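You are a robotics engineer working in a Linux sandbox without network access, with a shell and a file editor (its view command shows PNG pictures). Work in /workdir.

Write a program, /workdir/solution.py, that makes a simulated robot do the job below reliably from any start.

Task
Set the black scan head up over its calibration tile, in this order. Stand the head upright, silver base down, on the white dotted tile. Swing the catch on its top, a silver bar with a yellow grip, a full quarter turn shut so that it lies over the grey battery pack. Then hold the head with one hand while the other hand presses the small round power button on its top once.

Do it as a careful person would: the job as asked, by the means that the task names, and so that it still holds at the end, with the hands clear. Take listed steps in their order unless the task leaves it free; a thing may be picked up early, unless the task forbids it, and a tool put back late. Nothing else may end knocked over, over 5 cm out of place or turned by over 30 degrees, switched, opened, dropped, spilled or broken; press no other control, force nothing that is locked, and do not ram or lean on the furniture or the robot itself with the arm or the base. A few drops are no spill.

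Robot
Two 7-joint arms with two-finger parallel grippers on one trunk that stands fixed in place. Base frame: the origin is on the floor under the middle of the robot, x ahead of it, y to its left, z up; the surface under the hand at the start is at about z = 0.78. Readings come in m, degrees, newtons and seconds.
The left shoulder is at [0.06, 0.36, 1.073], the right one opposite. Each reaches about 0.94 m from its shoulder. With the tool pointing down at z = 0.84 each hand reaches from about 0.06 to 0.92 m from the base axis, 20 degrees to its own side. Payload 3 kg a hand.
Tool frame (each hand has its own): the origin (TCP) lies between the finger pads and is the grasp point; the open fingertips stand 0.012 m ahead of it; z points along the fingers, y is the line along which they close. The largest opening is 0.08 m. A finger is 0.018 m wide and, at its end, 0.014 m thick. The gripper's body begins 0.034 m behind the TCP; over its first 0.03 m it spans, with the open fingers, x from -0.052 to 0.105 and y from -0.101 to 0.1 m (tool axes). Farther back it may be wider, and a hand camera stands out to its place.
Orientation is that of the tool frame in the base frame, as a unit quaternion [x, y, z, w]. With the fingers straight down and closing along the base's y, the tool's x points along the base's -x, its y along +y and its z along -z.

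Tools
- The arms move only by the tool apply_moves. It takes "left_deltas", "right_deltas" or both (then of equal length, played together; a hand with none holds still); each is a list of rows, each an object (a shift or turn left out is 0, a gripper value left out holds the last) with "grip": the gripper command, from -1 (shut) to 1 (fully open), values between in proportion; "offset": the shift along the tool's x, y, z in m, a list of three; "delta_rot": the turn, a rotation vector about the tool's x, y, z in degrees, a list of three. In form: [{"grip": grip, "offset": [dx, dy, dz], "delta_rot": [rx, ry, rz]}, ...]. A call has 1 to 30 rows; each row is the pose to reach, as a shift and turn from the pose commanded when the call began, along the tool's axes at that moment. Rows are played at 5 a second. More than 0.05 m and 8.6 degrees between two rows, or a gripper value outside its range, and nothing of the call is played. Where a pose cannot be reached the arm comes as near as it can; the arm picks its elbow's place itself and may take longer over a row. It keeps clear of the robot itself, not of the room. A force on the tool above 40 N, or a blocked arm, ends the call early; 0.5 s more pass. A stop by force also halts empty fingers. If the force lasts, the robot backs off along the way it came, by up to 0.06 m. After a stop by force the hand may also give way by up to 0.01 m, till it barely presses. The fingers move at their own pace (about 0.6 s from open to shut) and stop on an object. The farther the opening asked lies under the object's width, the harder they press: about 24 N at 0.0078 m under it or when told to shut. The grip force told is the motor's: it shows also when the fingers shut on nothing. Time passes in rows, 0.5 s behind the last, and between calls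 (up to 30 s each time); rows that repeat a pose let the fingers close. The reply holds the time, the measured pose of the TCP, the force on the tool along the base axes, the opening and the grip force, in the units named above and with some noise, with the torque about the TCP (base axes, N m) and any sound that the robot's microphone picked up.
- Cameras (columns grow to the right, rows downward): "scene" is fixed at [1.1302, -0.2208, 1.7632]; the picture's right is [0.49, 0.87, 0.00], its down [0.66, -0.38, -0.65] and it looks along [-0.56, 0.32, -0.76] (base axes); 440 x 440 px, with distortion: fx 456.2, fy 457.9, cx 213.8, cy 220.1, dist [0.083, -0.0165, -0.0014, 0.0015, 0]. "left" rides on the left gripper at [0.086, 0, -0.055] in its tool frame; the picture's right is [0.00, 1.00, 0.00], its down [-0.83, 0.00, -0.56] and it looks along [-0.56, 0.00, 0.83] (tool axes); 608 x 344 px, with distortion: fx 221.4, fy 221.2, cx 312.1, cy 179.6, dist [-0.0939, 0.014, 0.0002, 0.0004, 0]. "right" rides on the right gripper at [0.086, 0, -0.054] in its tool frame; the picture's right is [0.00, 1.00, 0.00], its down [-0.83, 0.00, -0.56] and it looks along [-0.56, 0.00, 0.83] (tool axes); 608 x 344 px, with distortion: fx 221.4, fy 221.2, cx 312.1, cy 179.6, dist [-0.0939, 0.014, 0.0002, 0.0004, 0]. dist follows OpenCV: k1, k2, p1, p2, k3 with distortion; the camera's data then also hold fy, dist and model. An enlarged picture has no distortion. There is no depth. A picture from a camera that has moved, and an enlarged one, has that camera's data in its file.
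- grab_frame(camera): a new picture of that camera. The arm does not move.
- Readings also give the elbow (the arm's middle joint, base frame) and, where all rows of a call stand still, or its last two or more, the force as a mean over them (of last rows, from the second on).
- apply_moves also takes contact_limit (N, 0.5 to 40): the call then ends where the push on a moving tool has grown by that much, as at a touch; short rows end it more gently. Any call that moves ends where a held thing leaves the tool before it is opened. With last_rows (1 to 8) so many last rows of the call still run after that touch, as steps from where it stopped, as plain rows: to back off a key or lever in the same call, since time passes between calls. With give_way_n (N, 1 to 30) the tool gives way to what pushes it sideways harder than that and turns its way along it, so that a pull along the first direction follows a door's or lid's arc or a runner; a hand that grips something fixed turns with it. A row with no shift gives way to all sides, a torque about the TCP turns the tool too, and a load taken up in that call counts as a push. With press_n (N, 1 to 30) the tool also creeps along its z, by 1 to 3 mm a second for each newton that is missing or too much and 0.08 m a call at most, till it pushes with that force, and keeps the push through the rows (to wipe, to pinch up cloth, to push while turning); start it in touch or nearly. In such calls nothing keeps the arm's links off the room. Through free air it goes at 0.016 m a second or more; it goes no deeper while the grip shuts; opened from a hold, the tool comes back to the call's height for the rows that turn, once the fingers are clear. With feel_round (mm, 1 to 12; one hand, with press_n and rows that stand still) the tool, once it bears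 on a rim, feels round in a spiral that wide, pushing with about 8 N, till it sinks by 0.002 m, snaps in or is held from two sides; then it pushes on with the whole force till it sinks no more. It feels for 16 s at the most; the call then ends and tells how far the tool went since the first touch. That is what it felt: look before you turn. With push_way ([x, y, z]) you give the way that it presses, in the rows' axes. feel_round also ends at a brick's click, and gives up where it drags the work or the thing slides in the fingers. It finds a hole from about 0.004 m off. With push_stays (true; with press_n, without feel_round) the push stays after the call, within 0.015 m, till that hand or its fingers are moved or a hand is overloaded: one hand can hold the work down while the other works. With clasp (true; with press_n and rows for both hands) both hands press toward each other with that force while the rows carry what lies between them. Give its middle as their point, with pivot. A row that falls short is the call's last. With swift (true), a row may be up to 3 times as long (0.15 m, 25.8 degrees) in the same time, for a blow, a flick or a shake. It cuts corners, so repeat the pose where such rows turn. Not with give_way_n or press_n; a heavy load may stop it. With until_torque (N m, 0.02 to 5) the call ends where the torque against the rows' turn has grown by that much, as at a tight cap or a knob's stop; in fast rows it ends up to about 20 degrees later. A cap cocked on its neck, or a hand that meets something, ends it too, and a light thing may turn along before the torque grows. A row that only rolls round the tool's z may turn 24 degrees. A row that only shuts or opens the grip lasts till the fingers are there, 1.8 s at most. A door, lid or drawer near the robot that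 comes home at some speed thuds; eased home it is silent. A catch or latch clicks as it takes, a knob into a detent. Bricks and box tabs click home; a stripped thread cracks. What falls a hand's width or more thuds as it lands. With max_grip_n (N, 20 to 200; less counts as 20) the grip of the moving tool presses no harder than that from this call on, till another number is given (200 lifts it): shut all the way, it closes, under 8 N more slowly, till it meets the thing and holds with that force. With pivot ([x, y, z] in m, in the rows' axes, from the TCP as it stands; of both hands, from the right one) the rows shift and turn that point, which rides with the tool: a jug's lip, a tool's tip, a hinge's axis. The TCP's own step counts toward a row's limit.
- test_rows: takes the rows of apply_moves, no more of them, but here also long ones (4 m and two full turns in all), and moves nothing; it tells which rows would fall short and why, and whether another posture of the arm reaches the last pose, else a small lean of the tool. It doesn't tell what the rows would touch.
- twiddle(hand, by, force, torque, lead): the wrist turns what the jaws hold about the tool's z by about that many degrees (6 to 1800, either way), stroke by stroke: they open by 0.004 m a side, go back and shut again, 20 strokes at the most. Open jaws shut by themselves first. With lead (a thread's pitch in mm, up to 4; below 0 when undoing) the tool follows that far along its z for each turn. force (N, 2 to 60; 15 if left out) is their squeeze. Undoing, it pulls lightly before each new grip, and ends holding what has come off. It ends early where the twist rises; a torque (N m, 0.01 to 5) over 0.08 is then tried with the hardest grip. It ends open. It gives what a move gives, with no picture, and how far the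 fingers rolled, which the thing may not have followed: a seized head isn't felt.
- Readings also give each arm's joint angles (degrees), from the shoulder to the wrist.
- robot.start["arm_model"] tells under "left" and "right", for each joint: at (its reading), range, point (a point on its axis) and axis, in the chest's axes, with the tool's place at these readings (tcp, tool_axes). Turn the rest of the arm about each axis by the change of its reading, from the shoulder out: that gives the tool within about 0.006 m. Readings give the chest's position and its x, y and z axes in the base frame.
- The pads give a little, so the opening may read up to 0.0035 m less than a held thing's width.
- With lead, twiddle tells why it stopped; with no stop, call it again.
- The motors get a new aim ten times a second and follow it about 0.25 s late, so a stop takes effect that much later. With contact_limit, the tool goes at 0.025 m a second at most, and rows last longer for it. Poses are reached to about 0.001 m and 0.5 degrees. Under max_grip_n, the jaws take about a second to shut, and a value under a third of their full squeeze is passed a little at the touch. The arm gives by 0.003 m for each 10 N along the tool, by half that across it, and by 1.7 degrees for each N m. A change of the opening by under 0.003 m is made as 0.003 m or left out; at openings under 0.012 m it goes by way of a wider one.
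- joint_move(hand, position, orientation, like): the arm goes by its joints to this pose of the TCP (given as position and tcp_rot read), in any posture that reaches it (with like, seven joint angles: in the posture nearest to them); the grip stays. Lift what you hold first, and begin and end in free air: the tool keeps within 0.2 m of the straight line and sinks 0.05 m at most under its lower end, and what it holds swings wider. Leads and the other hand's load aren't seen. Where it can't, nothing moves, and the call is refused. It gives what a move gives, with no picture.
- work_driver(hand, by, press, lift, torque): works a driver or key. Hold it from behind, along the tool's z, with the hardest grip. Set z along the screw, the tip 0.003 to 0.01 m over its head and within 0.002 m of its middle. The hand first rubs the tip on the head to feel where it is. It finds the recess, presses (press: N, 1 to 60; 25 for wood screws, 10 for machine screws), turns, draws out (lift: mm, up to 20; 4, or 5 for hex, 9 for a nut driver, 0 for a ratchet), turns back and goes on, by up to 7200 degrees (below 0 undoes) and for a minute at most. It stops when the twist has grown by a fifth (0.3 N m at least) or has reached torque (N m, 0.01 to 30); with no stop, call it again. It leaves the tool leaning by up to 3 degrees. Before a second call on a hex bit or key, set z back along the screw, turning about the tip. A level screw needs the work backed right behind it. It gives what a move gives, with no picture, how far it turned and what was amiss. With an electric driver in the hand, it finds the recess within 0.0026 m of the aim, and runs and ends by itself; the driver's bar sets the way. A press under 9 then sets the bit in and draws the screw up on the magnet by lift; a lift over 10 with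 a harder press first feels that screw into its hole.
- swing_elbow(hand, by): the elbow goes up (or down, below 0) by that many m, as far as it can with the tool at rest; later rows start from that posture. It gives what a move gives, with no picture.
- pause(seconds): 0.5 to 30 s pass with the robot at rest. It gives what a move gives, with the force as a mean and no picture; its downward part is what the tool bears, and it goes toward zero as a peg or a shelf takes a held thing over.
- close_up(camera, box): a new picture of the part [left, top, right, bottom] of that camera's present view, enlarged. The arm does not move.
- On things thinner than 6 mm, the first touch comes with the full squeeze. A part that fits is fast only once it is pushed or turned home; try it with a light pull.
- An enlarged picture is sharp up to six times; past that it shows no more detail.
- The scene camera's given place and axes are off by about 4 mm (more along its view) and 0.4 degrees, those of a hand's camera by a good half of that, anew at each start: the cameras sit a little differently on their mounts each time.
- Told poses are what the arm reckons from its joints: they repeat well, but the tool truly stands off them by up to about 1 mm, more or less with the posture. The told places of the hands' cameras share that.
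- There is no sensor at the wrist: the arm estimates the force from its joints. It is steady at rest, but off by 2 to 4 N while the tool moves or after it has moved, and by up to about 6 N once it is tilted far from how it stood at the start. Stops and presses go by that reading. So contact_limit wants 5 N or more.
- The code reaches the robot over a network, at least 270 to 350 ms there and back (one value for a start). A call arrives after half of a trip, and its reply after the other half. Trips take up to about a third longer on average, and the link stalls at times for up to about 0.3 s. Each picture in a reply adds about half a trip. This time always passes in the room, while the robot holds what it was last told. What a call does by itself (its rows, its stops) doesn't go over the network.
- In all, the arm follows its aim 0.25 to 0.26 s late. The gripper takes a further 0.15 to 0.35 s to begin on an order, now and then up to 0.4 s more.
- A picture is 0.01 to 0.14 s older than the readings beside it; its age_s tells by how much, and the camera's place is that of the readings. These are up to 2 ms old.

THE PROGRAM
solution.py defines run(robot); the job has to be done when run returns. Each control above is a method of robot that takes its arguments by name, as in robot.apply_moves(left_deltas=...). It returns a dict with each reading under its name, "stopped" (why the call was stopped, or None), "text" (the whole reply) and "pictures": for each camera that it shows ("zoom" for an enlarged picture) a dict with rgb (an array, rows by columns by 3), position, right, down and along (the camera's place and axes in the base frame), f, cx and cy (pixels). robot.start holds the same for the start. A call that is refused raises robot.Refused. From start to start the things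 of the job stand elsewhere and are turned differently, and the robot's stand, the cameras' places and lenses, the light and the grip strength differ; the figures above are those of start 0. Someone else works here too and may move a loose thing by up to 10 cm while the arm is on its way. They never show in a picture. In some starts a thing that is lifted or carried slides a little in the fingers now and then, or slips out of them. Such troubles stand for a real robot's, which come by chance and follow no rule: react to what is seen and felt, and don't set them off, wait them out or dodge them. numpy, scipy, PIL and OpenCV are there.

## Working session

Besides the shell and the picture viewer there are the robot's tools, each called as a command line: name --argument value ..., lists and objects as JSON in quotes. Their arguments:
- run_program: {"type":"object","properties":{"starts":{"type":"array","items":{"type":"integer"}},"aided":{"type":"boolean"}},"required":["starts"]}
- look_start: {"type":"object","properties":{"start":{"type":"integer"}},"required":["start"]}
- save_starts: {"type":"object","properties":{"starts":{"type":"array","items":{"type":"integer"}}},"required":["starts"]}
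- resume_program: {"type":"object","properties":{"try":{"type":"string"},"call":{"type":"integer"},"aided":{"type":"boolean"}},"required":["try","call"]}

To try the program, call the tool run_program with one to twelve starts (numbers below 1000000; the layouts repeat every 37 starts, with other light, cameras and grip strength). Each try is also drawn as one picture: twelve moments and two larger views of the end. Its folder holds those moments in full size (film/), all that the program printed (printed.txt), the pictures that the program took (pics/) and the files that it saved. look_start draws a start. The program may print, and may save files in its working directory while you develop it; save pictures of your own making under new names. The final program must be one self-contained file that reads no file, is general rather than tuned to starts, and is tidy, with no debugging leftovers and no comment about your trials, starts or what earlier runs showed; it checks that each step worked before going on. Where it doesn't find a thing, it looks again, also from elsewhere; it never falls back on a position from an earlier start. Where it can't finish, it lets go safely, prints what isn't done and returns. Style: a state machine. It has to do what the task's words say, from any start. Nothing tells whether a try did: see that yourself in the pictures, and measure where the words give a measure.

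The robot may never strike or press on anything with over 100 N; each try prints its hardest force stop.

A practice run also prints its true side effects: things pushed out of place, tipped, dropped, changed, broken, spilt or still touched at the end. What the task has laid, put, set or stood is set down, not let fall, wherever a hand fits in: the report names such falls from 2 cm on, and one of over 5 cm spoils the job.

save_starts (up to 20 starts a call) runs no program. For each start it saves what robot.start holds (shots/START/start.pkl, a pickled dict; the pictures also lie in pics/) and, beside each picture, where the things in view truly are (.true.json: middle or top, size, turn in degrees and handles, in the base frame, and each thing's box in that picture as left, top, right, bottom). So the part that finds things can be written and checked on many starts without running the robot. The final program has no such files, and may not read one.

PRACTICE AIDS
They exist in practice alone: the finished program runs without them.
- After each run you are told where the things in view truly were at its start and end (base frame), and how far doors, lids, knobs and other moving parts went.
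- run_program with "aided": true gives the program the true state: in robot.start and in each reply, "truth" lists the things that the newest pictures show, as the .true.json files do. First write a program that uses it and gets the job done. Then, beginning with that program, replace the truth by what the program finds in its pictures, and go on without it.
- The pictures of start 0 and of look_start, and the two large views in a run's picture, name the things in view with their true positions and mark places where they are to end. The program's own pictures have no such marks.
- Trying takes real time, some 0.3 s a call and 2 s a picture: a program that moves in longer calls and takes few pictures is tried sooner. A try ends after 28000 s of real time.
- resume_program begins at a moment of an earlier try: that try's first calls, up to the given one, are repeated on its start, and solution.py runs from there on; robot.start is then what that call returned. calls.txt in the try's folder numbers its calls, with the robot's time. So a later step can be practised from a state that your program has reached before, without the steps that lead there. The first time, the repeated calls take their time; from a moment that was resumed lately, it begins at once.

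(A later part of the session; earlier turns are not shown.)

```bash
cd /workdir; cat src/f_job.py
```

```text
# ---------------------------------------------------------------- the job

class Job:
    """The state machine. Each state does one step, looks at the result and returns the next state."""
    MAX_STATES, MAX_TROUBLES = 80, 10

    def __init__(self, robot):
        self.robot, self.hands = robot, Hands(robot)
        self.eyes = Eyes(robot, self.hands)
        self.arms = {hand: Arm(hand, robot.start) for hand in HANDS}
        self.planner = self.plan = self.way = self.carrier = None
        self.head = self.tile = self.home = None
        self.angle, self.tile_distance = 90.0, np.inf
        self.head_known = self.tile_known = self.tile_touched = False
        self.lit = self.lit_before_press = None
        self.latched = self.pressed = False

    def run(self):
        state, troubles = self.survey, 0
        for _ in range(self.MAX_STATES):
            try:
                self.way = None
                state = state()
            except (Trouble, self.robot.Refused) as trouble:
                print(f"{state.__name__}: {trouble}")
                troubles += 1
                if self.way:
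                    self.planner.failures.append(self.way)
                state = self.recover if troubles < self.MAX_TROUBLES else None
            if state is None:
                break
        self.leave()

    # ------------------------------------------------------------ what is known

    def on_tile(self):
        return self.head[2, 3] > BENCH_Z + TILE_HEIGHT / 2 and tilt_of(self.head) < LEANING

    def stands_well(self):
        return self.on_tile() and apart(self.head, self.tile) < 0.015

    def note_head(self, seen):
        """Take a sighting of the head in. Its catch counts as shut only once it has been turned home."""
        self.head, self.head_known = seen.pose, True
        if seen.distance < CLOSE and self.tile is not None and self.on_tile():
            self.tile_known = apart(self.head, self.tile) < TILE_HALF
        self.latched = self.latched and seen.angle < NEARLY_SHUT
        self.angle = 0.0 if self.latched else max(seen.angle, 2.0)
        self.lit = self.lit if seen.lit is None else seen.lit
        if self.lit_before_press is not None and self.lit != self.lit_before_press:
            self.pressed = True

    def note_tile(self, seen):
        """Take a sighting of the tile in, unless a nearer one still holds. Tells whether it has moved."""
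        shifted = self.tile_known and apart(seen.pose, self.tile) > 0.008 + 0.012 * (seen.distance + self.tile_distance)
        if shifted or not self.tile_known or seen.distance < self.tile_distance:
            self.tile, self.tile_distance, self.tile_known = seen.pose, seen.distance, True
            if not self.tile_touched:
                self.home = self.tile
        return shifted

    def sight_head(self, hand):
        """Look at the head from close by; it must be about where it was thought to be."""
        thought = self.head
        seen = self.eyes.head(hand, self.eyes.view(hand), (thought[:3, 3], 0.15), thought, self.angle)
        if seen is None:
            self.head_known = False
            raise Trouble("the head is not to be seen where it should be")
        self.note_head(seen)
        change = inverse(thought) @ self.head
        if np.hypot(*change[:2, 3]) > 0.025 or abs(change[2, 3]) > 0.01 or abs(yaw_of(change)) > 8:
            raise Trouble("the head stands elsewhere than it was thought to")

    def tile_has_moved(self, cameras):
        """Look for the tile with one camera after the other; None if none sees it."""
        for camera in cameras:
            seen = self.eyes.tile(camera, self.eyes.view(camera), (self.tile[:3, 3], 0.15), self.tile)
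            if seen:
                return self.note_tile(seen)
        return None

    # ------------------------------------------------------------ parts of steps

    def make_room(self, way):
        """Swing the other hand to where it is clear of the way and watches the tile."""
        other = other_than(way.hand)
        parking = self.planner.park(other, self.tile, way)
        if parking and abs(parking.poses[0] - self.hands.aim[other]).max() > 0.1:
            self.hands.swing(other, parking.poses[0], parking.posture)

    def rest(self, hand):
        """Swing the hand high up to its own side, unless it is still at work."""
        if self.hands.is_aloft(hand):
            way = self.arms[hand].rest()
            self.hands.swing(hand, way.poses[0], way.posture)

    def begin(self, way):
        """Bring the hand to the start of its way, and have the robot test the rest."""
        if self.hands.is_aloft(other_than(way.hand)):
            self.make_room(way)
        self.way = way
        self.hands.swing(way.hand, way.poses[0], way.posture)
        self.hands.test(way.hand, way.poses[1:])
        return way.hand

    def take_hold(self, hand, look, grip):
        """Come to the head, looking twice on the way, and shut the fingers on its body."""
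        self.hands.go(hand, [look], grip=1)
        self.sight_head(hand)
        self.hands.go(hand, [backed(self.head @ grip, 0.05)], 0.12)
        self.sight_head(hand)
        self.head_known = False
        self.hands.go(hand, [backed(self.head @ grip, 0.045)], 0.05)
        self.hands.edge_up(hand, self.head @ grip)
        self.hands.grip(hand, -1)
        self.check_hold(hand)

    def check_hold(self, hand):
        if not self.hands.holds_body(hand):
            raise Trouble("the head is not in the fingers")

    def regard_grip(self, hand, grip):
        """The hand's pose in the frame of the head that it carries, as the picture shows it."""
        self.check_hold(hand)
        now = self.hands.pose(hand)
        head = held_head(self.eyes.view(hand), now @ inverse(grip), self.angle)
        return grip if head is None else inverse(head) @ now

    def near_tile(self, hand, heads, grip):
        """Carry the head through the poses to short of the tile, and back out of its way if it has been moved."""
        self.hands.go(hand, [head @ grip for head in heads], 0.08)
        shifted = self.tile_has_moved([hand, other_than(hand), "scene"])
        if shifted is None:
            self.rest(other_than(hand))
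            shifted = self.tile_has_moved(["scene", other_than(hand)])
        if shifted:
            self.plan, back = None, heads[::-1]
            while len(back) > 1 and apart(back[-2], self.tile) > 0.14:
                back.pop()
            self.hands.go(hand, [head @ grip for head in back], 0.08)
            raise Trouble("the tile has been moved")

    def set_down(self, hand):
        """Lower the head until it stands, and open the fingers."""
        self.hands.feel(hand, [at_height(self.hands.aim[hand], BENCH_Z + CARRY_GRIP[2, 3] - 0.006)], 0.02, contact_limit=10)
        self.hands.feel(hand, [raised(self.hands.aim[hand], -0.002)], 0.02)
        self.hands.grip(hand, 1)

    def unhook(self, hand):
        """Draw the open fingers out from under the catch of a head that has slipped, and rise if nothing hangs on."""
        hands = self.hands
        axes = level(yaw=yaw_of(hands.aim[hand] @ inverse(CARRY_GRIP)))
        for _ in range(3):
            hands.feel(hand, [moved(hands.aim[hand], placed(axes, [0.03, -0.008, 0]))], contact_limit=7)
            low = hands.aim[hand]
            if not hands.feel(hand, [moved(low, placed(axes, [0.03, 0, 0.06]))], contact_limit=7):
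                return
            hands.feel(hand, [low], 0.05)
        raise Trouble(f"the {hand} hand is caught on the head")

    def let_go(self, hand):
        """Put down what the hand holds, and take the hand up and away."""
        hands = self.hands
        if hands.aim[hand][2, 3] < ABOVE_HEAD - 0.02:
            if hands.holds_body(hand):
                self.set_down(hand)
            elif hands.read(hand, "opening") > 0.003 or hand == self.carrier:
                hands.grip(hand, 1)
            if hand == self.carrier:
                self.unhook(hand)
            else:
                back = -hands.aim[hand][:3, 2] * [1, 1, 0]
                back *= 0.06 / max(np.linalg.norm(back), 0.5)
                hands.feel(hand, [moved(hands.aim[hand], back + [0, 0, 0.035])], 0.08)
            hands.feel(hand, [over(hands.aim[hand])], 0.08)
        self.carrier = None
        if not hands.is_aloft(hand):
            hands.feel(hand, [self.arms[hand].aloft(hands.aim[hand])], grip=1)

    def vantages(self):
        """Pictures from where the cameras are, then from more and more places over the bench."""
        unmoved = self.robot.start if self.hands.reply is self.robot.start else None
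        yield [(camera, self.eyes.view(camera, unmoved)) for camera in (*HANDS, "scene")]
        for reach, outward in ((0.36, -20), (0.55, -15), (0.4, 20), (0.25, -45)):
            for hand, arm in self.arms.items():
                heading = outward * np.sign(arm.shoulder[1])
                frame = tool(arm.shoulder + reach * unit(heading) + [0, 0, 0.2], heading, 95, False)
                way = arm.way([frame], [], BOLD)
                if way:
                    self.hands.swing(hand, frame, way.posture)
            yield [(camera, self.eyes.view(camera)) for camera in (*HANDS, "scene")]

    # ------------------------------------------------------------ states

    def survey(self):
        """Find the tile and the head. The tile cannot be seen while the head stands on it."""
        all_views, tile_seen = [], False
        for views in self.vantages():
            all_views += views
            for camera, view in views:
                if not (tile_seen and camera == "scene"):
                    seen = self.eyes.tile(camera, view, WORK_AREA, None)
                    tile_seen = tile_seen or bool(seen)
                    if seen:
                        self.note_tile(seen)
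            heights = (BENCH_Z,) if tile_seen else (BENCH_Z, BENCH_Z + TILE_HEIGHT)
            for camera, view in views:
                if not self.head_known:
                    seen = self.eyes.head(camera, view, WORK_AREA, self.head, self.angle, heights)
                    if seen:
                        self.note_head(seen)
            if self.head_known and self.tile is not None and (tile_seen or apart(self.head, self.tile) < 0.15):
                self.planner = self.planner or Planner(self.arms, Bench(all_views, self.head, self.tile))
                return self.decide if self.tile_known else self.uncover_tile
        print("Not found:", "the tile" if self.head_known else "the head, standing upright")
        return None

    def decide(self):
        """Choose the next step from how things stand."""
        planner = self.planner
        if not (planner and self.head_known and self.tile_known):
            self.plan = self.plan if self.tile_known else None
            return self.survey
        if self.stands_well():
            if self.latched and self.pressed:
                return self.push_tile if apart(self.tile, self.home) > LEEWAY + 0.005 else None
            if planner.will_do(self.tile, self.home, self.head, self.angle):
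                return self.press_button if self.latched else self.shut_catch
            self.plan = None
        self.plan = (self.plan and planner.keep_to(self.plan, self.head, self.tile)
                     or planner.choose(self.head, self.tile, self.home, self.angle))
        if self.plan is None:
            print("The arms cannot reach the head and the tile as the job needs.")
            return None
        return {"carry": self.carry_head, "slide": self.slide_head, "drag": self.drag_tile}[self.plan.way.choice["step"]]

    def uncover_tile(self):
        """Take the head well away when the tile is hidden and its place is in doubt."""
        self.plan = self.planner.aside(self.head, self.tile)
        return self.plan and self.carry_head

    def carry_head(self):
        """Lift the head a little, and stand it on the tile or at a stop on the bench."""
        way, hands = self.plan.way, self.hands
        hand, goal = self.begin(way), way.choice["goal"]
        on_tile = goal[2, 3] > BENCH_Z + TILE_HEIGHT / 2
        place = inverse(self.tile) @ goal
        self.take_hold(hand, way.poses[1], CARRY_GRIP)
        self.carrier = hand
        start, end = at_height(level(*self.head[:3, 3], yaw_of(self.head)), CARRY_Z), at_height(goal, CARRY_Z)
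        turn = way.choice["turn"] + wrap(yaw_of(end) - yaw_of(start) - way.choice["turn"])
        hands.go(hand, [raised(hands.aim[hand], CARRY_Z - self.head[2, 3])], 0.05)
        grip = self.regard_grip(hand, CARRY_GRIP)
        if on_tile and not self.on_tile():
            share = max(1 - 0.19 / max(apart(start, end), MM), 0)
            short = level(*(start[:3, 3] * (1 - share) + end[:3, 3] * share), yaw_of(start) + turn * share)
            self.near_tile(hand, glide(start, short, turn * share), grip)
            grip = self.regard_grip(hand, grip)
            start, end, turn = short, at_height(self.tile @ place, CARRY_Z), turn * (1 - share)
        hands.go(hand, [frame @ grip for frame in glide(start, end, turn)], 0.08)
        grip = self.regard_grip(hand, grip)
        hands.go(hand, [end @ grip], 0.05)
        self.set_down(hand)
        self.carrier, self.head = None, at_height(end, goal[2, 3])
        self.tile_known &= not on_tile
        hands.go(hand, [moved(hands.aim[hand], placed(end, [0.06, 0, 0.035]) - end[:3, 3]),
                        backed(self.head @ CARRY_GRIP, 0.12)], 0.1)
        return self.review(way)

    def slide_head(self):
        """Draw the head over the bench by its pack end, when its button end is out of reach."""
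        way, hands = self.plan.way, self.hands
        hand, goal, grip = self.begin(way), way.choice["goal"], way.choice["grip"]
        self.take_hold(hand, way.poses[1], grip)
        hands.go(hand, [frame @ grip for frame in glide(self.head, goal)[1:]], 0.05)
        hands.grip(hand, 1)
        self.head = goal
        hands.go(hand, way.poses[-3:-1], 0.1)
        return self.review(way)

    def drag_tile(self):
        """Draw the bare tile closer under the fingertips."""
        way, hands = self.plan.way, self.hands
        hand, goal, touch = self.begin(way), way.choice["goal"], way.choice["touch"]
        hands.go(hand, [way.poses[1]], grip=0.3)
        shifted = self.tile_has_moved([hand])
        self.tile_known = shifted is not None
        if shifted is not False:
            self.plan = None
            raise Trouble("the tile lies elsewhere than it was thought to")
        hands.go(hand, [raised(self.tile @ touch, 0.03)], 0.12)
        if not hands.feel(hand, [raised(self.tile @ touch, -0.008)], 0.02, contact_limit=7):
            self.tile_known = False
            raise Trouble("the fingers did not meet the tile")
        self.tile_known, self.tile_touched = False, True
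        down = {"press_n": 15, "push_way": (-hands.aim[hand][2, :3]).tolist()}
        hands.play(hand, [hands.aim[hand]] * 4, **down)
        hands.go(hand, [at_height(frame @ touch, hands.aim[hand][2, 3]) for frame in glide(self.tile, goal)], 0.05, **down)
        self.tile = goal
        hands.go(hand, [raised(hands.aim[hand], 0.025)], 0.05)
        hands.go(hand, [way.poses[-2]], grip=1)
        if self.tile_has_moved([hand]) is None:
            raise Trouble("the tile is not to be seen after it was drawn")
        hands.go(hand, [way.poses[-1]])
        return self.decide

    def shut_catch(self):
        """Take the yellow grip between the fingers and turn it about the catch's pivot."""
        way, hands = self.planner.catch(self.head, self.angle, BOLD), self.hands
        hand = self.begin(way)
        hands.go(hand, [way.poses[1]], grip=-0.2)
        self.sight_head(hand)
        _, *turning, away = catch_poses(self.head, self.angle, way.choice["grip"])
        self.head_known = False
        hands.go(hand, [backed(turning[0], 0.03)], 0.12)
        hands.edge_up(hand, turning[0])
        if not 0.004 < hands.grip(hand, -1) < 0.014:
            raise Trouble("the catch's grip is not in the fingers")
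        clicks = hands.clicks
        hands.go(hand, turning[1:], 0.06)
        hands.grip(hand, -0.2)
        self.latched = hands.clicks > clicks or self.angle < NEARLY_SHUT
        hands.go(hand, [away], 0.1)
        return self.review(way)

    def press_button(self):
        """Hold the head by its pack end, and press the button with the other hand's fingertips."""
        _, hold, press = self.planner.press(self.head, BOLD)
        hands, holder = self.hands, self.begin(hold)
        self.take_hold(holder, hold.poses[1], hold.choice["grip"])
        if self.latched and self.stands_well() and not self.pressed:
            presser = self.begin(press)
            wait, hover, pressed = press_poses(self.head, press.choice["press"])
            hands.go(presser, [wait], grip=-1)
            hands.go(presser, [hover], 0.08)
            self.check_hold(holder)
            self.lit_before_press, clicks = self.lit, hands.clicks
            for push in (10, 7):
                if not self.pressed:
                    hands.feel(presser, [pressed], 0.0075, contact_limit=push)
                    self.pressed = hands.clicks > clicks
            hands.go(presser, [hover, wait, press.poses[-1]], 0.12)
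            hands.grip(presser, 1)
            self.make_room(hold)
        hands.grip(holder, 1)
        hands.go(holder, hold_poses(self.head, hold.choice["grip"])[1::-1], 0.1)
        return self.review(hold)

    def push_tile(self):
        """Push the tile back to where it lay, with the head on it."""
        way, hands = self.planner.push(self.tile, self.home, self.head, BOLD), self.hands
        if way is None:
            return None
        hand = self.begin(way)
        hands.go(hand, way.poses[1:3], 0.12, grip=0.5)
        hands.edge_up(hand, way.poses[3])
        riding, self.head_known = inverse(self.head) @ self.tile, False
        hands.go(hand, way.poses[4:6], 0.04)
        shove = way.choice["goal"] @ inverse(way.choice["side"])
        self.tile, self.head = shove @ self.tile, shove @ self.head
        hands.go(hand, way.poses[6:], 0.12)
        if self.survey() is None:
            return None
        if self.on_tile():
            self.tile, self.tile_known = self.head @ riding, True
        return self.decide

    def review(self, way):
        """See what a step has done to the head, and rise."""
        self.sight_head(way.hand)
        self.hands.go(way.hand, way.poses[-1:], grip=1)
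        return self.decide

    def recover(self):
        """Get the hands clear after trouble, and go on from what is known or can be seen."""
        for hand in sorted((hand for hand in HANDS if not self.hands.is_aloft(hand)), key=self.hands.holds_body):
            self.rest(other_than(hand))
            self.let_go(hand)
        return self.decide

    def leave(self):
        """Let go of everything and tell what is not done."""
        try:
            self.recover()
        except (Trouble, self.robot.Refused) as trouble:
            print(f"The hands may not be clear: {trouble}")
        known = self.head_known and self.tile is not None
        for done, what in ((known and self.stands_well(), "the head stands on the tile"),
                           (self.latched, "the catch is shut"), (self.pressed, "the power button was pressed"),
                           (self.tile is None or apart(self.tile, self.home) < 0.05, "the tile is in its place")):
            print("Done:" if done else "NOT done:", what)


def run(robot):
    Job(robot).run()
```

```bash
cd /workdir; cat src/d_plan.py; cat src/c_arm.py
```

```text
# ---------------------------------------------------------------- ways of doing each step

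CARRY_GRIP = tool(np.array([10, 0, 129.5]) * MM, 180, 60, True)
CARRY_Z = BENCH_Z + 28 * MM
ABOVE_HEAD = BENCH_Z + 0.235
HOLD_GRIPS = [tool(np.array([-65, 0, 124]) * MM, 0, pitch, True) for pitch in (20, 35, 50)]
HOLD_LOOK = tool(np.array([-110, 0, 225]) * MM, 0, 45, True)
CATCH_GRIPS = [tool(np.array([-6, 0, 195]) * MM, heading, pitch, True)
               for heading in (0, 180) for pitch in (105, 90, 75, 60, 45)]
CATCH_OVERSHOOT = 2.5
NEARLY_SHUT = 12
PUSHER = tool(np.array([-63, 0, 18]) * MM, 0, 57, False)
LEEWAY = 0.036
CAREFUL, FAIR, BOLD = 1.0, 0.6, 0.25


def backed(frame, distance):
    return frame @ pose((0, 0, -distance))


def over(frame):
    """The pose lifted so far that the hand is above a head, wherever that stands."""
    return raised(frame, max(ABOVE_HEAD - frame[2, 3], 0))


def tip_at(point, heading, pitch, camera_up):
    """The tool pose with the lower edge of the fingertips on a point."""
    return tool(point, heading, pitch, camera_up) @ pose(np.array([9 if camera_up else -9, 0, -12]) * MM)


PRESS_POSES = [press for press in (tip_at(BUTTON, heading, pitch, camera_up) for heading in range(90, 271, 30)
                                   for pitch in (80, 60, 42) for camera_up in (True, False))
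               if gap_to_head(hand_balls(press), np.eye(4)) > 6 * MM]


def easiest(ways):
    return min((way for way in ways if way), key=lambda way: way.cost, default=None)


def carry_poses(start, goal, turn):
    """Look, grip, lift and carry, set down, draw back, look."""
    carried = [frame @ CARRY_GRIP for frame in glide(at_height(start, CARRY_Z), at_height(goal, CARRY_Z), turn)]
    return [backed(start @ CARRY_GRIP, 0.12), start @ CARRY_GRIP, *carried, goal @ CARRY_GRIP,
            goal @ moved(CARRY_GRIP, [0.06, 0, 0.035]), backed(goal @ CARRY_GRIP, 0.12)]


def slide_poses(start, goal, grip):
    """Look, come near, grip the pack end, slide the head over the bench, draw back, look."""
    return [*hold_poses(start, grip), *[frame @ grip for frame in glide(start, goal)[1:-1]],
            *hold_poses(goal, grip)[::-1]]


def catch_poses(head, angle, grip):
    """Look, straddle the yellow grip, turn it shut, draw back."""
    turning = [catch_frame(head, part) @ grip for part in np.linspace(angle, -CATCH_OVERSHOOT, 9)]
    return [raised(backed(turning[0], 0.06), 0.04), *turning, raised(backed(turning[-1], 0.06), 0.04)]


def hold_poses(head, grip):
    """Look, come near, grip the pack end."""
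    return [head @ HOLD_LOOK, head @ backed(grip, 0.05), head @ grip]


def press_poses(head, press):
    """Wait, hover, press the button."""
    return [over(head @ backed(press, 0.06)), raised(head @ press, 0.015), raised(head @ press, -0.008)]


def drag_poses(tile, goal, touch):
    """Look, touch the tile, drag it, look."""
    dragged = [frame @ touch for frame in glide(tile, goal)]
    return [over(backed(dragged[0], 0.06)), *dragged, over(backed(dragged[-1], 0.06))]


def push_poses(side, goal):
    """Look, come down behind a side of the tile, push it, draw back, look."""
    behind = moved(PUSHER, [-0.03, 0, 0])
    return [over(side @ moved(behind, [-0.04, 0, 0])), raised(side @ behind, 0.03), side @ behind, side @ PUSHER,
            goal @ PUSHER, raised(goal @ behind, 0.01), over(goal @ moved(behind, [-0.04, 0, 0]))]


@dataclass
class Plan:
    """Where the tile and the head are to stand, and the way of the next step toward that."""
    tile: np.ndarray
    head: np.ndarray
    care: float
    cost: float
    way: Way


class Planner:
    """Finds ways for the steps, and a stand for the head at which all of them can be done."""

    def __init__(self, arms, bench):
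        self.arms, self.bench = arms, bench
        self.failures = []

    def way(self, hand, poses, heads, care, **choice):
        """A way through the poses that begins and ends aloft, unless its like has failed twice."""
        arm = self.arms[hand]
        poses = [arm.aloft(poses[0]), *poses, arm.aloft(poses[-1])]
        if sum(old.hand == hand and all(abs(old.poses[k] - poses[k]).max() < 0.04 for k in (2, -3))
               for old in self.failures) >= 2:
            return None
        way = arm.way(poses, heads, care)
        if way:
            way.choice = choice
        return way

    def park(self, hand, target, other):
        """A way to a pose from which the hand watches the target, clear of the other hand's way."""
        arm, options = self.arms[hand], []
        for reach, outward, rise in ((0.36, 0, 0.22), (0.3, 5, 0.36), (0.3, 40, 0.36)):
            position = arm.shoulder + reach * unit(outward * np.sign(arm.shoulder[1])) + [0, 0, rise]
            line = target[:3, 3] - position
            pitch = min(34 + np.degrees(np.arctan2(-line[2], np.hypot(*line[:2]))), 90)
            way = arm.way([tool(position, bearing(line), pitch, False)], [], BOLD)
            if way:
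                options.append((min(gap_between(way.balls[0], np.vstack(other.balls)), 0.08), way))
        return best_of(options) if options else None

    def carriers(self, head, care):
        """The hands that can take the head up from a pose, or set it down there."""
        return {hand for hand, arm in self.arms.items()
                if arm.reaches([backed(head @ CARRY_GRIP, 0.12), head @ CARRY_GRIP], care)}

    def can_hold(self, head, care):
        """A quick test of whether one hand reaches the pack end and the other the button."""
        return any(self.arms[presser].spare(head @ PRESS_POSES).max() > 0
                   and any(self.arms[holder].reaches(hold_poses(head, grip), care) for grip in HOLD_GRIPS)
                   for holder, presser in (HANDS, HANDS[::-1]))

    def carry(self, start, goal, care):
        if not self.bench.is_free(start, goal, 0.03 + 0.04 * care):
            return None
        turn = wrap(yaw_of(goal) - yaw_of(start))
        turns = [turn] if abs(turn) < 100 else [turn, turn - 360 * np.sign(turn)]
        return easiest(self.way(hand, carry_poses(start, goal, turn), glide(start, goal, turn), care,
                                step="carry", goal=goal, turn=turn) for hand in HANDS for turn in turns)

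    def slide(self, start, goal, care):
        return easiest(self.way(hand, slide_poses(start, goal, grip), glide(start, goal), care,
                                step="slide", goal=goal, grip=grip) for hand in HANDS for grip in HOLD_GRIPS)

    def catch(self, head, angle, care):
        return easiest(self.way(hand, catch_poses(head, angle, grip), [head], care, grip=grip)
                       for hand in HANDS for grip in CATCH_GRIPS)

    def press(self, head, care):
        """The cost and the ways of the hand that holds and of the hand that presses, or None."""
        pairs = []
        for holder, presser in (HANDS, HANDS[::-1]):
            holds = [self.way(holder, hold_poses(head, grip), [head], care, grip=grip) for grip in HOLD_GRIPS]
            holds = [hold for hold in holds if hold]
            for press in PRESS_POSES if holds else []:
                way = self.way(presser, press_poses(head, press), [head], care, press=press)
                for hold in holds if way else []:
                    gap = gap_between(hold.balls_at(-2), np.vstack(way.balls))
                    if gap > 0.02 + 0.01 * care:
                        pairs.append((hold.cost + way.cost + 2 * np.exp(-gap / 0.03), hold, way))
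        return min(pairs, key=lambda pair: pair[0], default=None)

    def drags(self, tile, goal, care):
        """All ways to drag the tile to a goal, the easiest first."""
        ways = []
        for hand, arm in self.arms.items():
            ahead = bearing(tile[:3, 3] - arm.shoulder) - yaw_of(tile)
            for pitch, short in ((60, 0), (45, 0.025)):
                for heading in ahead + np.array([0, -35, 35]):
                    touch = tip_at([0, 0, TILE_HEIGHT] - short * unit(heading), heading, pitch, True)
                    way = self.way(hand, drag_poses(tile, goal, touch), [], care, step="drag", goal=goal, touch=touch)
                    if way:
                        way.cost += 20 * short
                        ways.append(way)
        return sorted(ways, key=lambda way: way.cost)

    def push(self, tile, home, head, care):
        """A way to push the tile home by a side along which the head lies; it only runs square to that side."""
        heading = bearing(home[:3, 3] - tile[:3, 3])
        askew = wrap(heading - yaw_of(tile), 90)
        steer = np.clip(askew, -4, 4)
        side = level(*tile[:3, 3], heading - askew + steer)
        ahead, aside, _ = placed(inverse(side), home[:3, 3])
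        if abs(wrap(yaw_of(head) - yaw_of(side) + steer - 90, 180)) > 12 - 8 * care:
            return None
        if not self.bench.is_free(side, side @ level(-0.095), 0.04 + 0.012 * care):
            return None
        for short in (0, 0.012, 0.024):
            if np.hypot(short, aside) < LEEWAY - 0.01 * care:
                goal = side @ level(ahead - short)
                way = easiest(self.way(hand, push_poses(side, goal), [], care, side=side, goal=goal) for hand in HANDS)
                if way:
                    way.cost += 30 * short
                    return way
        return None

    def shut_and_push(self, tile, home, head, angle, care):
        """The cost of shutting the catch at a stand and of pushing the tile home, or None."""
        ways = [self.push(tile, home, head, care)] if apart(tile, home) > LEEWAY else []
        if all(ways) and angle > 0:
            ways.append(self.catch(head, angle, care))
        return sum(way.cost for way in ways) if all(ways) else None

    def will_do(self, tile, home, head, angle):
        """Whether the rest of the job can be done where the head now stands."""
        return self.shut_and_push(tile, home, head, angle, BOLD) is not None and bool(self.press(head, BOLD))

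    def spots(self, tile, home):
        """Lists of places for the tile, from where it lies to ever farther from home, with their costs."""
        yield 0.0, [tile]
        inward = bearing(sum(arm.shoulder for arm in self.arms.values()) / 2 - home[:3, 3])
        yield 1.0, [moved(home, 0.028 * unit(inward + aside)) for aside in (-50, -25, 0, 25, 50)]
        for length in np.arange(0.06, 0.75, 0.03):
            yield 2.0 + 3 * length, [
                home @ level(yaw=quarter + turn) @ level(length, yaw=-quarter)
                for turn in (0, -10, 10, -20, 20) for quarter in range(0, 360, 90)
                if abs(wrap(yaw_of(home) + quarter + turn - inward)) < 70]

    def keep_to(self, plan, head, tile):
        """The plan's next step from how things now stand, or None if that has become too hard."""
        spot = tile if apart(tile, plan.tile) < 0.012 else plan.tile
        goal = spot @ inverse(plan.tile) @ plan.head
        ways = Search(self, head, tile, max(0.6 * plan.care, BOLD)).direct(head, spot, goal)
        return ways and Plan(spot, goal, plan.care, plan.cost, ways[0])

    def aside(self, head, tile):
        """A plan that only carries the head well away from where it stands, or None."""
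        for care in (CAREFUL, FAIR, BOLD):
            for effort, stop in Search(self, head, tile, care).stops if self.carriers(head, care) else []:
                way = apart(head, stop) > 0.22 and self.carriers(stop, care) and self.carry(head, stop, care)
                if way:
                    return Plan(tile, stop, care, effort, way)
        return None

    def choose(self, head, tile, home, angle):
        """The plan with the least moving about and the least strain, or None."""
        for care in (CAREFUL, FAIR, BOLD):
            search, plans, rounds = Search(self, head, tile, care), [], 0
            for cost, spots in self.spots(tile, home):
                if plans and (rounds == 2 or cost + 1 > min(plan.cost for plan in plans)):
                    break
                rounds += bool(plans)
                for plan in islice(search.plans(spots, home, angle), 2):
                    plan.cost += cost
                    plans.append(plan)
            if plans:
                return min(plans, key=lambda plan: plan.cost)
        return None


class Search:
    """The search for ways to bring the head and the tile from where they are to a stand."""

    def __init__(self, planner, head, tile, care):
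        self.planner, self.head, self.tile, self.care = planner, head, tile, care
        self.known = {}

    def once(self, method, *poses):
        """What a method of the planner gives for these poses, worked out only the first time."""
        key = (method.__name__, np.array(poses).tobytes())
            self.known[key] = method(*poses, self.care)

    def direct(self, head, spot, goal):
        """The ways that drag the tile to its spot, if need be, and carry the head onto it; or None."""
        ways = []
        if spot is not self.tile:
            if gap_to_line(head, self.tile, spot) < 0.135 + 0.015 * self.care:
                return None
            ways.append(next((way for way in self.once(self.planner.drags, self.tile, spot)
                              if gap_to_head(np.vstack(way.balls), head) > 0.02 + 0.015 * self.care), None))
        if all(ways):
            ways.append(self.planner.carry(head, goal, self.care))
        return ways if all(ways) else None

    @cached_property
    def stops(self):
        """Free poses at which the head may be put by, the handiest first."""
        head = self.head
        places = [level(*(head[:2, 3] + shift), BENCH_Z, yaw_of(head)) for shift in grid(*[np.arange(-300, 301, 60)] * 2)]
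        stops = [(apart(head, place) + abs(turn) / 700, place @ level(yaw=turn)) for place in places
                 if self.planner.bench.is_bare(head, place, 0.08) for turn in range(-150, 151, 30)]
        return sorted(stops, key=lambda stop: stop[0])

    def by_stop(self, spot, goal):
        """The like, with the head first carried or slid to a stop, to be gripped anew there."""
        planner, head, tile = self.planner, self.head, self.tile
        placers = self.once(planner.carriers, goal)
        found = []
        for effort, stop in self.stops:
            if (gap_to_line(stop, tile, spot) < 0.15 or abs(wrap(yaw_of(goal) - yaw_of(stop))) > 120
                    or not placers & self.once(planner.carriers, stop)):
                continue
            first = self.once(planner.carriers, head) and self.once(planner.carry, head, stop)
            if (not first and head[2, 3] < BENCH_Z + 0.005
                    and gap_to_line(tile, head, stop) > min(0.13, apart(head, tile) - 0.005)):
                first = self.once(planner.slide, head, stop)
            rest = first and self.direct(stop, spot, goal)
            if rest:
                found.append((1.0 + effort + first.cost + sum(way.cost for way in rest), first))
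            if len(found) == 6:
                break
        return min(found, key=lambda route: route[0], default=None)

    def plans(self, spots, home, angle):
        """Plans for the given places of the tile, from the most promising on."""
        planner, trials = self.planner, []
        for spot in spots:
            if spot is not self.tile and not planner.bench.is_bare(self.tile, spot, 0.06):
                continue
            for turn in range(0, 360, 15 if apart(spot, home) < LEEWAY else 90):
                goal = spot @ level(z=TILE_HEIGHT, yaw=turn + CATCH_OVERSHOOT)
                if self.once(planner.carriers, goal) and planner.can_hold(goal, self.care):
                    cost = planner.shut_and_push(spot, home, goal, angle, self.care)
                    if cost is not None:
                        ways = self.direct(self.head, spot, goal)
                        route = ways and (sum(way.cost for way in ways), ways[0])
                        trials.append((cost + abs(wrap(yaw_of(spot) - yaw_of(home))) / 50, route, spot, goal))
        for cost, route, spot, goal in sorted(trials, key=lambda trial: trial[0] + (trial[1] or [2])[0]):
            pair = planner.press(goal, self.care)
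            route = pair and (route or self.by_stop(spot, goal))
            if route:
                yield Plan(spot, goal, self.care, cost + pair[0] + route[0], route[1])

# ---------------------------------------------------------------- the arms

# Balls round the gripper and the wrist, as x, y, z and radius in the tool's frame.
HAND_BALLS = np.array([[0, y, -56, 24] for y in range(-80, 81, 20)] + [[0, y, -80, 30] for y in (-70, -35, 35, 70)]
                      + [[-41, 0, -60, 16], [-41, 0, -78, 16], [92, 0, -71, 23], [55, 0, -88, 15],
                         [0, 0, -125, 48], [0, 0, -170, 52], [0, 0, -220, 57]]) * MM
# Balls round the forearm: the share of the way from elbow to wrist, the shift along the wrist's hinge, the radius.
FOREARM_BALLS = np.array([[0.4, 0, 0.065], [0.7, -0.06, 0.055], [1, 0, 0.06], [1, -0.07, 0.06]])
EASY_POSTURE = np.array([0, 0, 0, 100, 0, 90, 0])
ALOFT_Z = BENCH_Z + 0.38


def crossing(axis):
    """The matrix that gives axis x vector for rows of vectors."""
    x, y, z = axis
    return np.array([[0, z, -y], [-z, 0, x], [y, -x, 0]])


def dots(a, b):
    return np.einsum("...i,...i", a, b)


def spin(axis, angle, vectors):
    """Vectors turned about one axis by angles in radians."""
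    along = vectors @ np.outer(axis, axis)
    return along + (vectors - along) * np.cos(angle)[:, None] + vectors @ crossing(axis) * np.sin(angle)[:, None]


def angle_about(axis, a, b):
    return np.arctan2(dots(a @ crossing(axis), b), dots(a, b) - (a @ axis) * (b @ axis))


def two_turns(outer, inner, a, b):
    """Both pairs of angles about two crossed axes that turn a into b; NaN where there are none."""
    a, b = (np.vstack([vectors, vectors]) for vectors in np.broadcast_arrays(a, b))
    u, v = b @ outer, a @ inner
    with np.errstate(invalid="ignore"):
        w = np.repeat([1, -1], len(a) // 2) * np.sqrt(dots(a, a) - u * u - v * v)
    between = np.column_stack([u, v, w]) @ [outer, inner, inner @ crossing(outer)]
    return angle_about(outer, between, b), angle_about(inner, a, between)


def hand_balls(frame):
    return np.column_stack([placed(frame, HAND_BALLS[:, :3]), HAND_BALLS[:, 3]])


def gap_to_head(balls, head, boxes=HEAD_HULL):
    """The least distance of each set of balls from the head."""
    centres = placed(inverse(head), balls[..., :3])[..., None, :]
    outside = np.maximum(np.maximum(boxes[:, 0] - centres, centres - boxes[:, 1]), 0)
    return (np.linalg.norm(outside, axis=-1).min(-1) - balls[..., 3]).min(-1)


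def gap_between(first, second):
    return (np.linalg.norm(first[:, None, :3] - second[:, :3], axis=-1) - first[:, None, 3] - second[:, 3]).min()


@dataclass
class Way:
    """A way through tool poses that an arm can follow; `posture` is how it begins."""
    hand: str
    poses: list
    cost: float
    posture: np.ndarray
    steps: list
    balls: list
    choice: dict = field(default_factory=dict)

    def balls_at(self, index):
        """The balls round the arm at one of the poses."""
        return self.balls[np.argmin([abs(step - self.poses[index]).max() for step in self.steps])]


class Arm:
    """The kinematics of one arm."""

    def __init__(self, hand, start):
        model = start["arm_model"][hand]
        chest = pose(start["chest position"], np.transpose(start["chest axes"]))
        self.hand = hand
        self.at, self.range = np.array(model["at"]), np.array(model["range"])
        self.points = placed(chest, model["point"])
        self.axes = np.array(model["axis"]) @ chest[:3, :3].T
        self.to_rest = inverse(chest @ pose(model["tcp"], np.transpose(model["tool_axes"])))
        self.shoulder, self.elbow, self.wrist = self.points[[0, 3, 4]]
        self.upper, self.lower = (np.linalg.norm(end - self.elbow) for end in (self.shoulder, self.wrist))
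        self.straight = angle_about(self.axes[3], self.wrist - self.elbow, self.elbow - self.shoulder)
        wrist = placed(self.to_rest, self.wrist)
        self.wrist_back, self.wrist_aside = -wrist[2], np.hypot(*wrist[:2])

    def spare(self, poses):
        """How much reach the arm has to spare at each pose."""
        poses = np.asarray(poses)
        along = poses[..., :3, 2]
        line = poses[..., :3, 3] - self.wrist_back * along - self.shoulder
        ahead = dots(line, along)
        return self.upper + self.lower - np.hypot(ahead, np.sqrt(dots(line, line) - ahead ** 2) - self.wrist_aside)

    def aloft(self, frame):
        """A pose above the given one, from which the arm is free to swing."""
        out = (frame[:3, 3] - self.shoulder) * [1, 1, 0]
        inward = np.clip(np.linalg.norm(out) - 0.62, 0, 0.1)
        return moved(frame, [0, 0, max(ALOFT_Z - frame[2, 3], 0.02)] - inward * unit(bearing(out)))

    def rest(self):
        """The way to a pose high up on the arm's own side."""
        outward = 20 * np.sign(self.shoulder[1])
        return self.way([tool(self.shoulder + 0.32 * unit(outward) + [0, 0, 0.3], outward, 90, False)], [], 0)

    def postures(self, poses, margin):
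        """All postures that reach the poses within the joints' ranges, with the last joint in small steps.

        Gives for each the number of its pose, its joint angles, its elbow and the balls round its forearm.
        """
        axes, middle, half = self.axes, self.range.mean(1), np.ptp(self.range, axis=1) / 2
        motion = np.asarray(poses) @ self.to_rest
        steps = np.radians(np.arange(margin - half[6], half[6] - margin, 3) + middle[6] - self.at[6])
        number, turns = np.repeat(np.arange(len(poses)), len(steps)), np.tile(steps, len(poses))[:, None]

        def readings():
            joints = slice(7 - turns.shape[1], 7)
            return wrap(self.at[joints] + np.degrees(turns) - middle[joints]) + middle[joints]

        def in_range():
            joints = slice(7 - turns.shape[1], 7)
            return (abs(readings() - middle[joints]) <= half[joints] - margin + 1e-6).all(1)

        def from_hand(vector, joints):
            """Where a vector fixed to an earlier link points, given the turns of the joints after it."""
            for joint in joints:
                vector = spin(axes[joint], -turns[:, joint - 7], vector)
            return np.einsum("nij,nj->ni", motion[number, :3, :3], vector)

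        up, down = self.shoulder - self.elbow, self.wrist - self.elbow
        shoulder = np.einsum("nji,nj->ni", motion[:, :3, :3], self.shoulder - motion[:, :3, 3])
        line = spin(axes[6], turns[:, 0], shoulder[number] - self.points[6]) + self.points[6] - self.wrist
        cosine = (dots(line, line) - self.upper ** 2 - self.lower ** 2) / (2 * self.upper * self.lower)
        number, turns, line, cosine = (values[abs(cosine) < 1] for values in (number, turns, line, cosine))
        fourth = self.straight + np.arccos(cosine)
        wrist_turns = two_turns(axes[4], axes[5], line, spin(axes[3], -fourth, up) - down)
        number, turns = np.tile(number, 2), np.column_stack([np.tile(fourth, 2), *wrist_turns, np.tile(turns[:, 0], 2)])
        keep = in_range()
        number, turns = number[keep], turns[keep]

        along, across = from_hand(axes[2], range(3, 7)), from_hand(axes[3], range(3, 7))
        first, second = two_turns(axes[0], axes[1], axes[2], along)
        third = angle_about(axes[2], axes[3], spin(axes[1], -second, spin(axes[0], -first, np.tile(across, (2, 1)))))
        number, turns = np.tile(number, 2), np.column_stack([first, second, third, np.tile(turns, (2, 1))])
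        keep = in_range()
        number, turns = number[keep], turns[keep]
        elbows = self.shoulder - from_hand(up, range(3, 7))
        lines = np.stack([from_hand(down, range(4, 7)), from_hand(axes[5], [6])], 1)
        centres = elbows[:, None] + FOREARM_BALLS[:, :2] @ lines
        return number, readings(), elbows, np.dstack([centres, np.tile(FOREARM_BALLS[:, 2], (len(centres), 1))])

    def reaches(self, poses, care):
        """Whether some posture reaches each of the poses. `care` scales the margins to be kept."""
        return self.spare(poses).min() > 0.012 * care and len(set(self.postures(poses, 8 * care)[0])) == len(poses)

    def way(self, poses, heads, care):
        """The way through the poses from the best first posture, or None.

        From there on the robot moves its joints as little as it can. `heads` are the poses that
        the head takes meanwhile.
        """
        if not self.reaches(poses, care):
            return None
        steps = [poses[0]] + in_steps(poses[0], poses[1:], 0.08, 20)
        number, joints, elbows, forearms = self.postures(steps, 8 * care)
        margins = np.minimum(joints - self.range[:, 0], self.range[:, 1] - joints)
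        bend = joints[:, 3] - self.at[3] - np.degrees(self.straight)
        strain = (np.exp(-margins / 15).sum(1) + 2 * np.exp(-bend / 20)
                  + 4 * np.maximum(self.shoulder[2] + 0.1 - elbows[:, 2], 0)
                  + 0.1 * (((joints - EASY_POSTURE) / 90)[:, :5] ** 2).sum(1))
        lowest = (forearms[..., 2] - forearms[..., 3]).min(1) - BENCH_Z
        tracks, costs = [np.flatnonzero(number == 0)], 0.0
        for k, step in enumerate(steps):
            here = np.flatnonzero(number == k)
            if not len(here):
                return None
            jumps = cdist(joints[tracks[-1]], joints[here])
            now, jump = here[jumps.argmin(1)], jumps.min(1)
            clear = lowest[now] > 0.045 + 0.025 * care
            if heads and lowest[now].min() < 0.23:
                clear &= gap_to_head(forearms[now], min(heads, key=lambda head: apart(head, step))) > 0.01 + 0.01 * care
            costs = costs + np.where(clear & (jump < 55), strain[now] + (jump / 60) ** 2, np.inf)
            tracks.append(now)
            if not np.isfinite(costs.min()):
                return None
        picks = [track[costs.argmin()] for track in tracks[1:]]
        balls = [np.vstack([hand_balls(step), forearms[pick]]) for step, pick in zip(steps, picks)]
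        return Way(self.hand, poses, costs.min() / len(steps), joints[picks[0]], steps, balls)
```

```bash
cd /workdir; cat dev/ex21.py dev/log.py dev/sum.py dev/raw.py dev/hist.py dev/ed.py; ls runs | tail -20
```

```text
def run(robot):
    H=Hands(robot); h='right'
    def look(tag):
        r=robot.grab_frame(camera='right'); t={t['name']:t for t in r['truth']}; b=t['black scan head']; T=H.pose(h); u=unit(b['yaw'])
        d=T[:3,3]-b['centre']; tq=np.array(H.read(h,'wrist_torque'))
        print(tag,'t%.1f'%H.reply['clock'],'dx %.1f dz %.1f'%(d@u*1e3+2.5,d[2]*1e3+88),'tilt',b['tilt'],H.read(h,'ft_force')[2],'tq %.2f'%(tq@unit(b['yaw']+90)),H.read(h,'grip_force'))
    look('grip'); H.go(h,[raised(H.aim[h],.035)],.05); look('lift')
    for i in range(3): H.play(h,[H.aim[h]]*10); look('wait')
    a=H.aim[h]; b=moved(level(*a[:3,3],-25)@pose(-a[:3,3])@a,[.1,.03,0])
    for i in range(3):
        H.go(h,[b],.08); look('there'); H.go(h,[a],.08); look('back')


# ---- dev logging (aided runs only)
import pickle, time
class _Spy:
    def __init__(s,robot): s.r=robot; s.T={}; s.start=robot.start; s.Refused=robot.Refused; s.n=0; s.pics=[]; s.calls=0; s.eat(robot.start)
    def eat(s,r):
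        for t in r.get('truth',[]): s.T[t['name']]=t
        if r.get('pictures') and r is not s.start:
            s.n+=1; pickle.dump(r,open('p%03d.pkl'%s.calls,'wb'))
        return r
    def __getattr__(s,n):
        def f(**k):
            s.calls+=1; r=s.eat(getattr(s.r,n)(**k)); s.watch(n,k,r); return r
        return f
    def watch(s,n,k,r):
        if 'left_joint angles' not in r or n=='test_rows': return
        J=s.J; s.raw.write('%d %s %s stopped=%s\n'%(s.calls,n,{a:(len(b) if a.endswith('deltas') else b) for a,b in k.items() if a not in('position','orientation','push_way','like')},r['stopped']))
        for h in HANDS:
            if h+'_deltas' in k or k.get('hand')==h:
                s.raw.write('    %s\n'%[(a,r[h+'_'+a]) for a in ('position','ft_force','opening','grip_force','joint angles')]+''.join('    '+l+'\n' for l in r['text'].splitlines() if l.startswith('heard'))); s.raw.flush()
                arm=J.arms[h]; T=np.eye(4); F=[]
                for j in range(7):
                    R=Rotation.from_rotvec(arm.axes[j]*np.radians(r[h+'_joint angles'][j]-arm.at[j])).as_matrix(); T=T@pose(arm.points[j]-R@arm.points[j],R); F.append(T)
                e=placed(F[3],arm.elbow); B=np.c_[e+FOREARM_BALLS[:,:2]@[placed(F[4],arm.wrist)-e,F[4][:3,:3]@arm.axes[5]],FOREARM_BALLS[:,2]]
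                if J.head is not None and not J.carrier and J.head_known and gap_to_head(B,J.head)<0.03: s.L('  NEAR forearm',h,'%.3f'%gap_to_head(B,J.head))
                if (B[:,2]-B[:,3]).min()<.85: s.L('  LOW forearm',h,'%.3f'%(B[:,2]-B[:,3]).min())
    def H(s):
        h=s.T['black scan head']; return level(*h['centre'][:2],h['foot_top_z'][0],h['yaw'])@level(-.0025)
    def U(s):
        t=s.T['calibration tile']; return level(*t['centre'][:2],.78,t['yaw'])
def _e(A,B):
    D=inverse(B)@A; return '%.0f,%.0f,%.0f %.1f'%(*(D[:3,3]*1e3),yaw_of(D))
def run(robot):
    S=_Spy(robot); aided='truth' in robot.start; log=open('log.txt','w'); t0=time.time()
    def L(*a): print(S.calls,*a,file=log,flush=True)
    J=Job(S); S.J=J; S.L=L; S.raw=open('raw.txt','w'); eh,et=J.eyes.head,J.eyes.tile
    def head(c,*a):
        r=eh(c,*a); L('  head',c,r and ('d%.2f'%r.distance,_e(r.pose,S.H()) if aided else r.pose[:3,3].round(3),'tilt %.0f'%tilt_of(r.pose),r.angle,r.lit),aided and (S.T['black scan head']['tilt'],S.T['pack catch lever']['now'])); return r
    def tile(c,*a):
        r=et(c,*a); L('  tile',c,r and ('d%.2f'%r.distance,_e(r.pose,S.U()) if aided else r.pose[:3,3].round(3))); return r
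    J.eyes.head,J.eyes.tile=head,tile
    rg=J.regard_grip
    def regard(h,g):
        r=rg(h,g); H=J.hands.pose(h)@inverse(r); L('  held',r is not g,(r[:3,3]*1e3).round(1),'tilt %.1f'%tilt_of(H),aided and (_e(H,S.H()),S.T['black scan head']['tilt']),J.hands.read(h,'grip_force')); return r
    J.regard_grip=regard
    def wrapstate(n):
        f=getattr(J,n)
        def g():
            if n!='decide': L(n,(J.plan.way.hand,J.plan.care) if J.plan and n[:4] in('carr','slid','drag') else '','t=%.0f real %.0f'%(J.hands.reply['clock'],time.time()-t0))
            try: return f()
            except Trouble as e: L('  TROUBLE',e); raise
        g.__name__=n; setattr(J,n,g)
    for n in 'survey decide carry_head slide_head drag_tile shut_catch press_button push_tile recover'.split(): wrapstate(n)
    J.run()
    if aided: L('END head-tile',_e(S.H(),S.U()),'tile-home',_e(S.U(),J.home),'real %.0f'%(time.time()-t0))
import sys,glob,re
for d in sorted(glob.glob('/workdir/runs/'+sys.argv[1]+'_*')):
    L=open(d+'/log.txt').read().split('\n'); out=[]; worst=0
    for l in L:
        m=re.match(r'(\d+) (\w+) (.*) t=(\d+)',l)
        if m: out.append(m.group(2).split('_')[0]+re.sub(r"[()', ]|eft|ight|1\.0",'',m.group(3)).join(['/','']).rstrip('/'))
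        elif re.search('TROUBLE|NEAR|LOW|END|head \w+ None|held False',l): out.append('['+re.sub(r'\s+',' ',l)[:110]+']')
        m=re.search(r"head \w+ \('d0\.[23]\d', '(-?\d+),(-?\d+),(-?\d+) (-?[\d.]+)'",l)
        if m: worst=max(worst,*(abs(int(m.group(k))) for k in (1,2,3)))
    print(d[-14:].split('/')[-1],'err',worst,' '.join(out))
import re,sys,glob
d=sorted(glob.glob('/workdir/runs/'+sys.argv[1]+'*'))[-1]; a,b=int(sys.argv[2]),int(sys.argv[3]); on=False
for l in open(d+'/raw.txt').read().split('\n'):
    m=re.match(r'(\d+) ',l)
    if m: on=a<=int(m.group(1))<=b
    if on: print(re.sub(r"position |ft_force |joint angles |grip_force |opening |stopped=None|apply_moves|_deltas","",re.sub(r"[()',]","",l))[:130],end='\n' if not m else '')
import pickle,sys,glob
d=sorted(glob.glob('/workdir/runs/'+sys.argv[1]+'*'))[-1]
for f in sorted(glob.glob(d+'/p*.pkl'))[:int(sys.argv[2]) if len(sys.argv)>2 else 999]:
    r=pickle.load(open(f,'rb')); T={t['name']:t for t in r.get('truth',[])}
    h=T.get('black scan head');t=T.get('calibration tile')
    print(f[-8:],list(r['pictures']),h and (h['centre'],h['yaw'],h['tilt']),t and (t['centre'],t['yaw']))
def sub(f,a,b):
    f='/workdir/'+f; s=open(f).read(); assert s.count(a)==1,(f,s.count(a),a); open(f,'w').write(s.replace(a,b))
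def between(f,a,b,new):
    f='/workdir/'+f; s=open(f).read(); i=s.index(a); j=s.index(b,i) if b else len(s); open(f,'w').write(s[:i]+new+s[j:])
022_start81
022_start90
023_start38
023_start45
023_start46
023_start47
023_start48
023_start54
023_start56
023_start71
023_start72
023_start81
024_start72
025_start46
025_start47
025_start48
025_start52
025_start72
025_start81
026_start72
```

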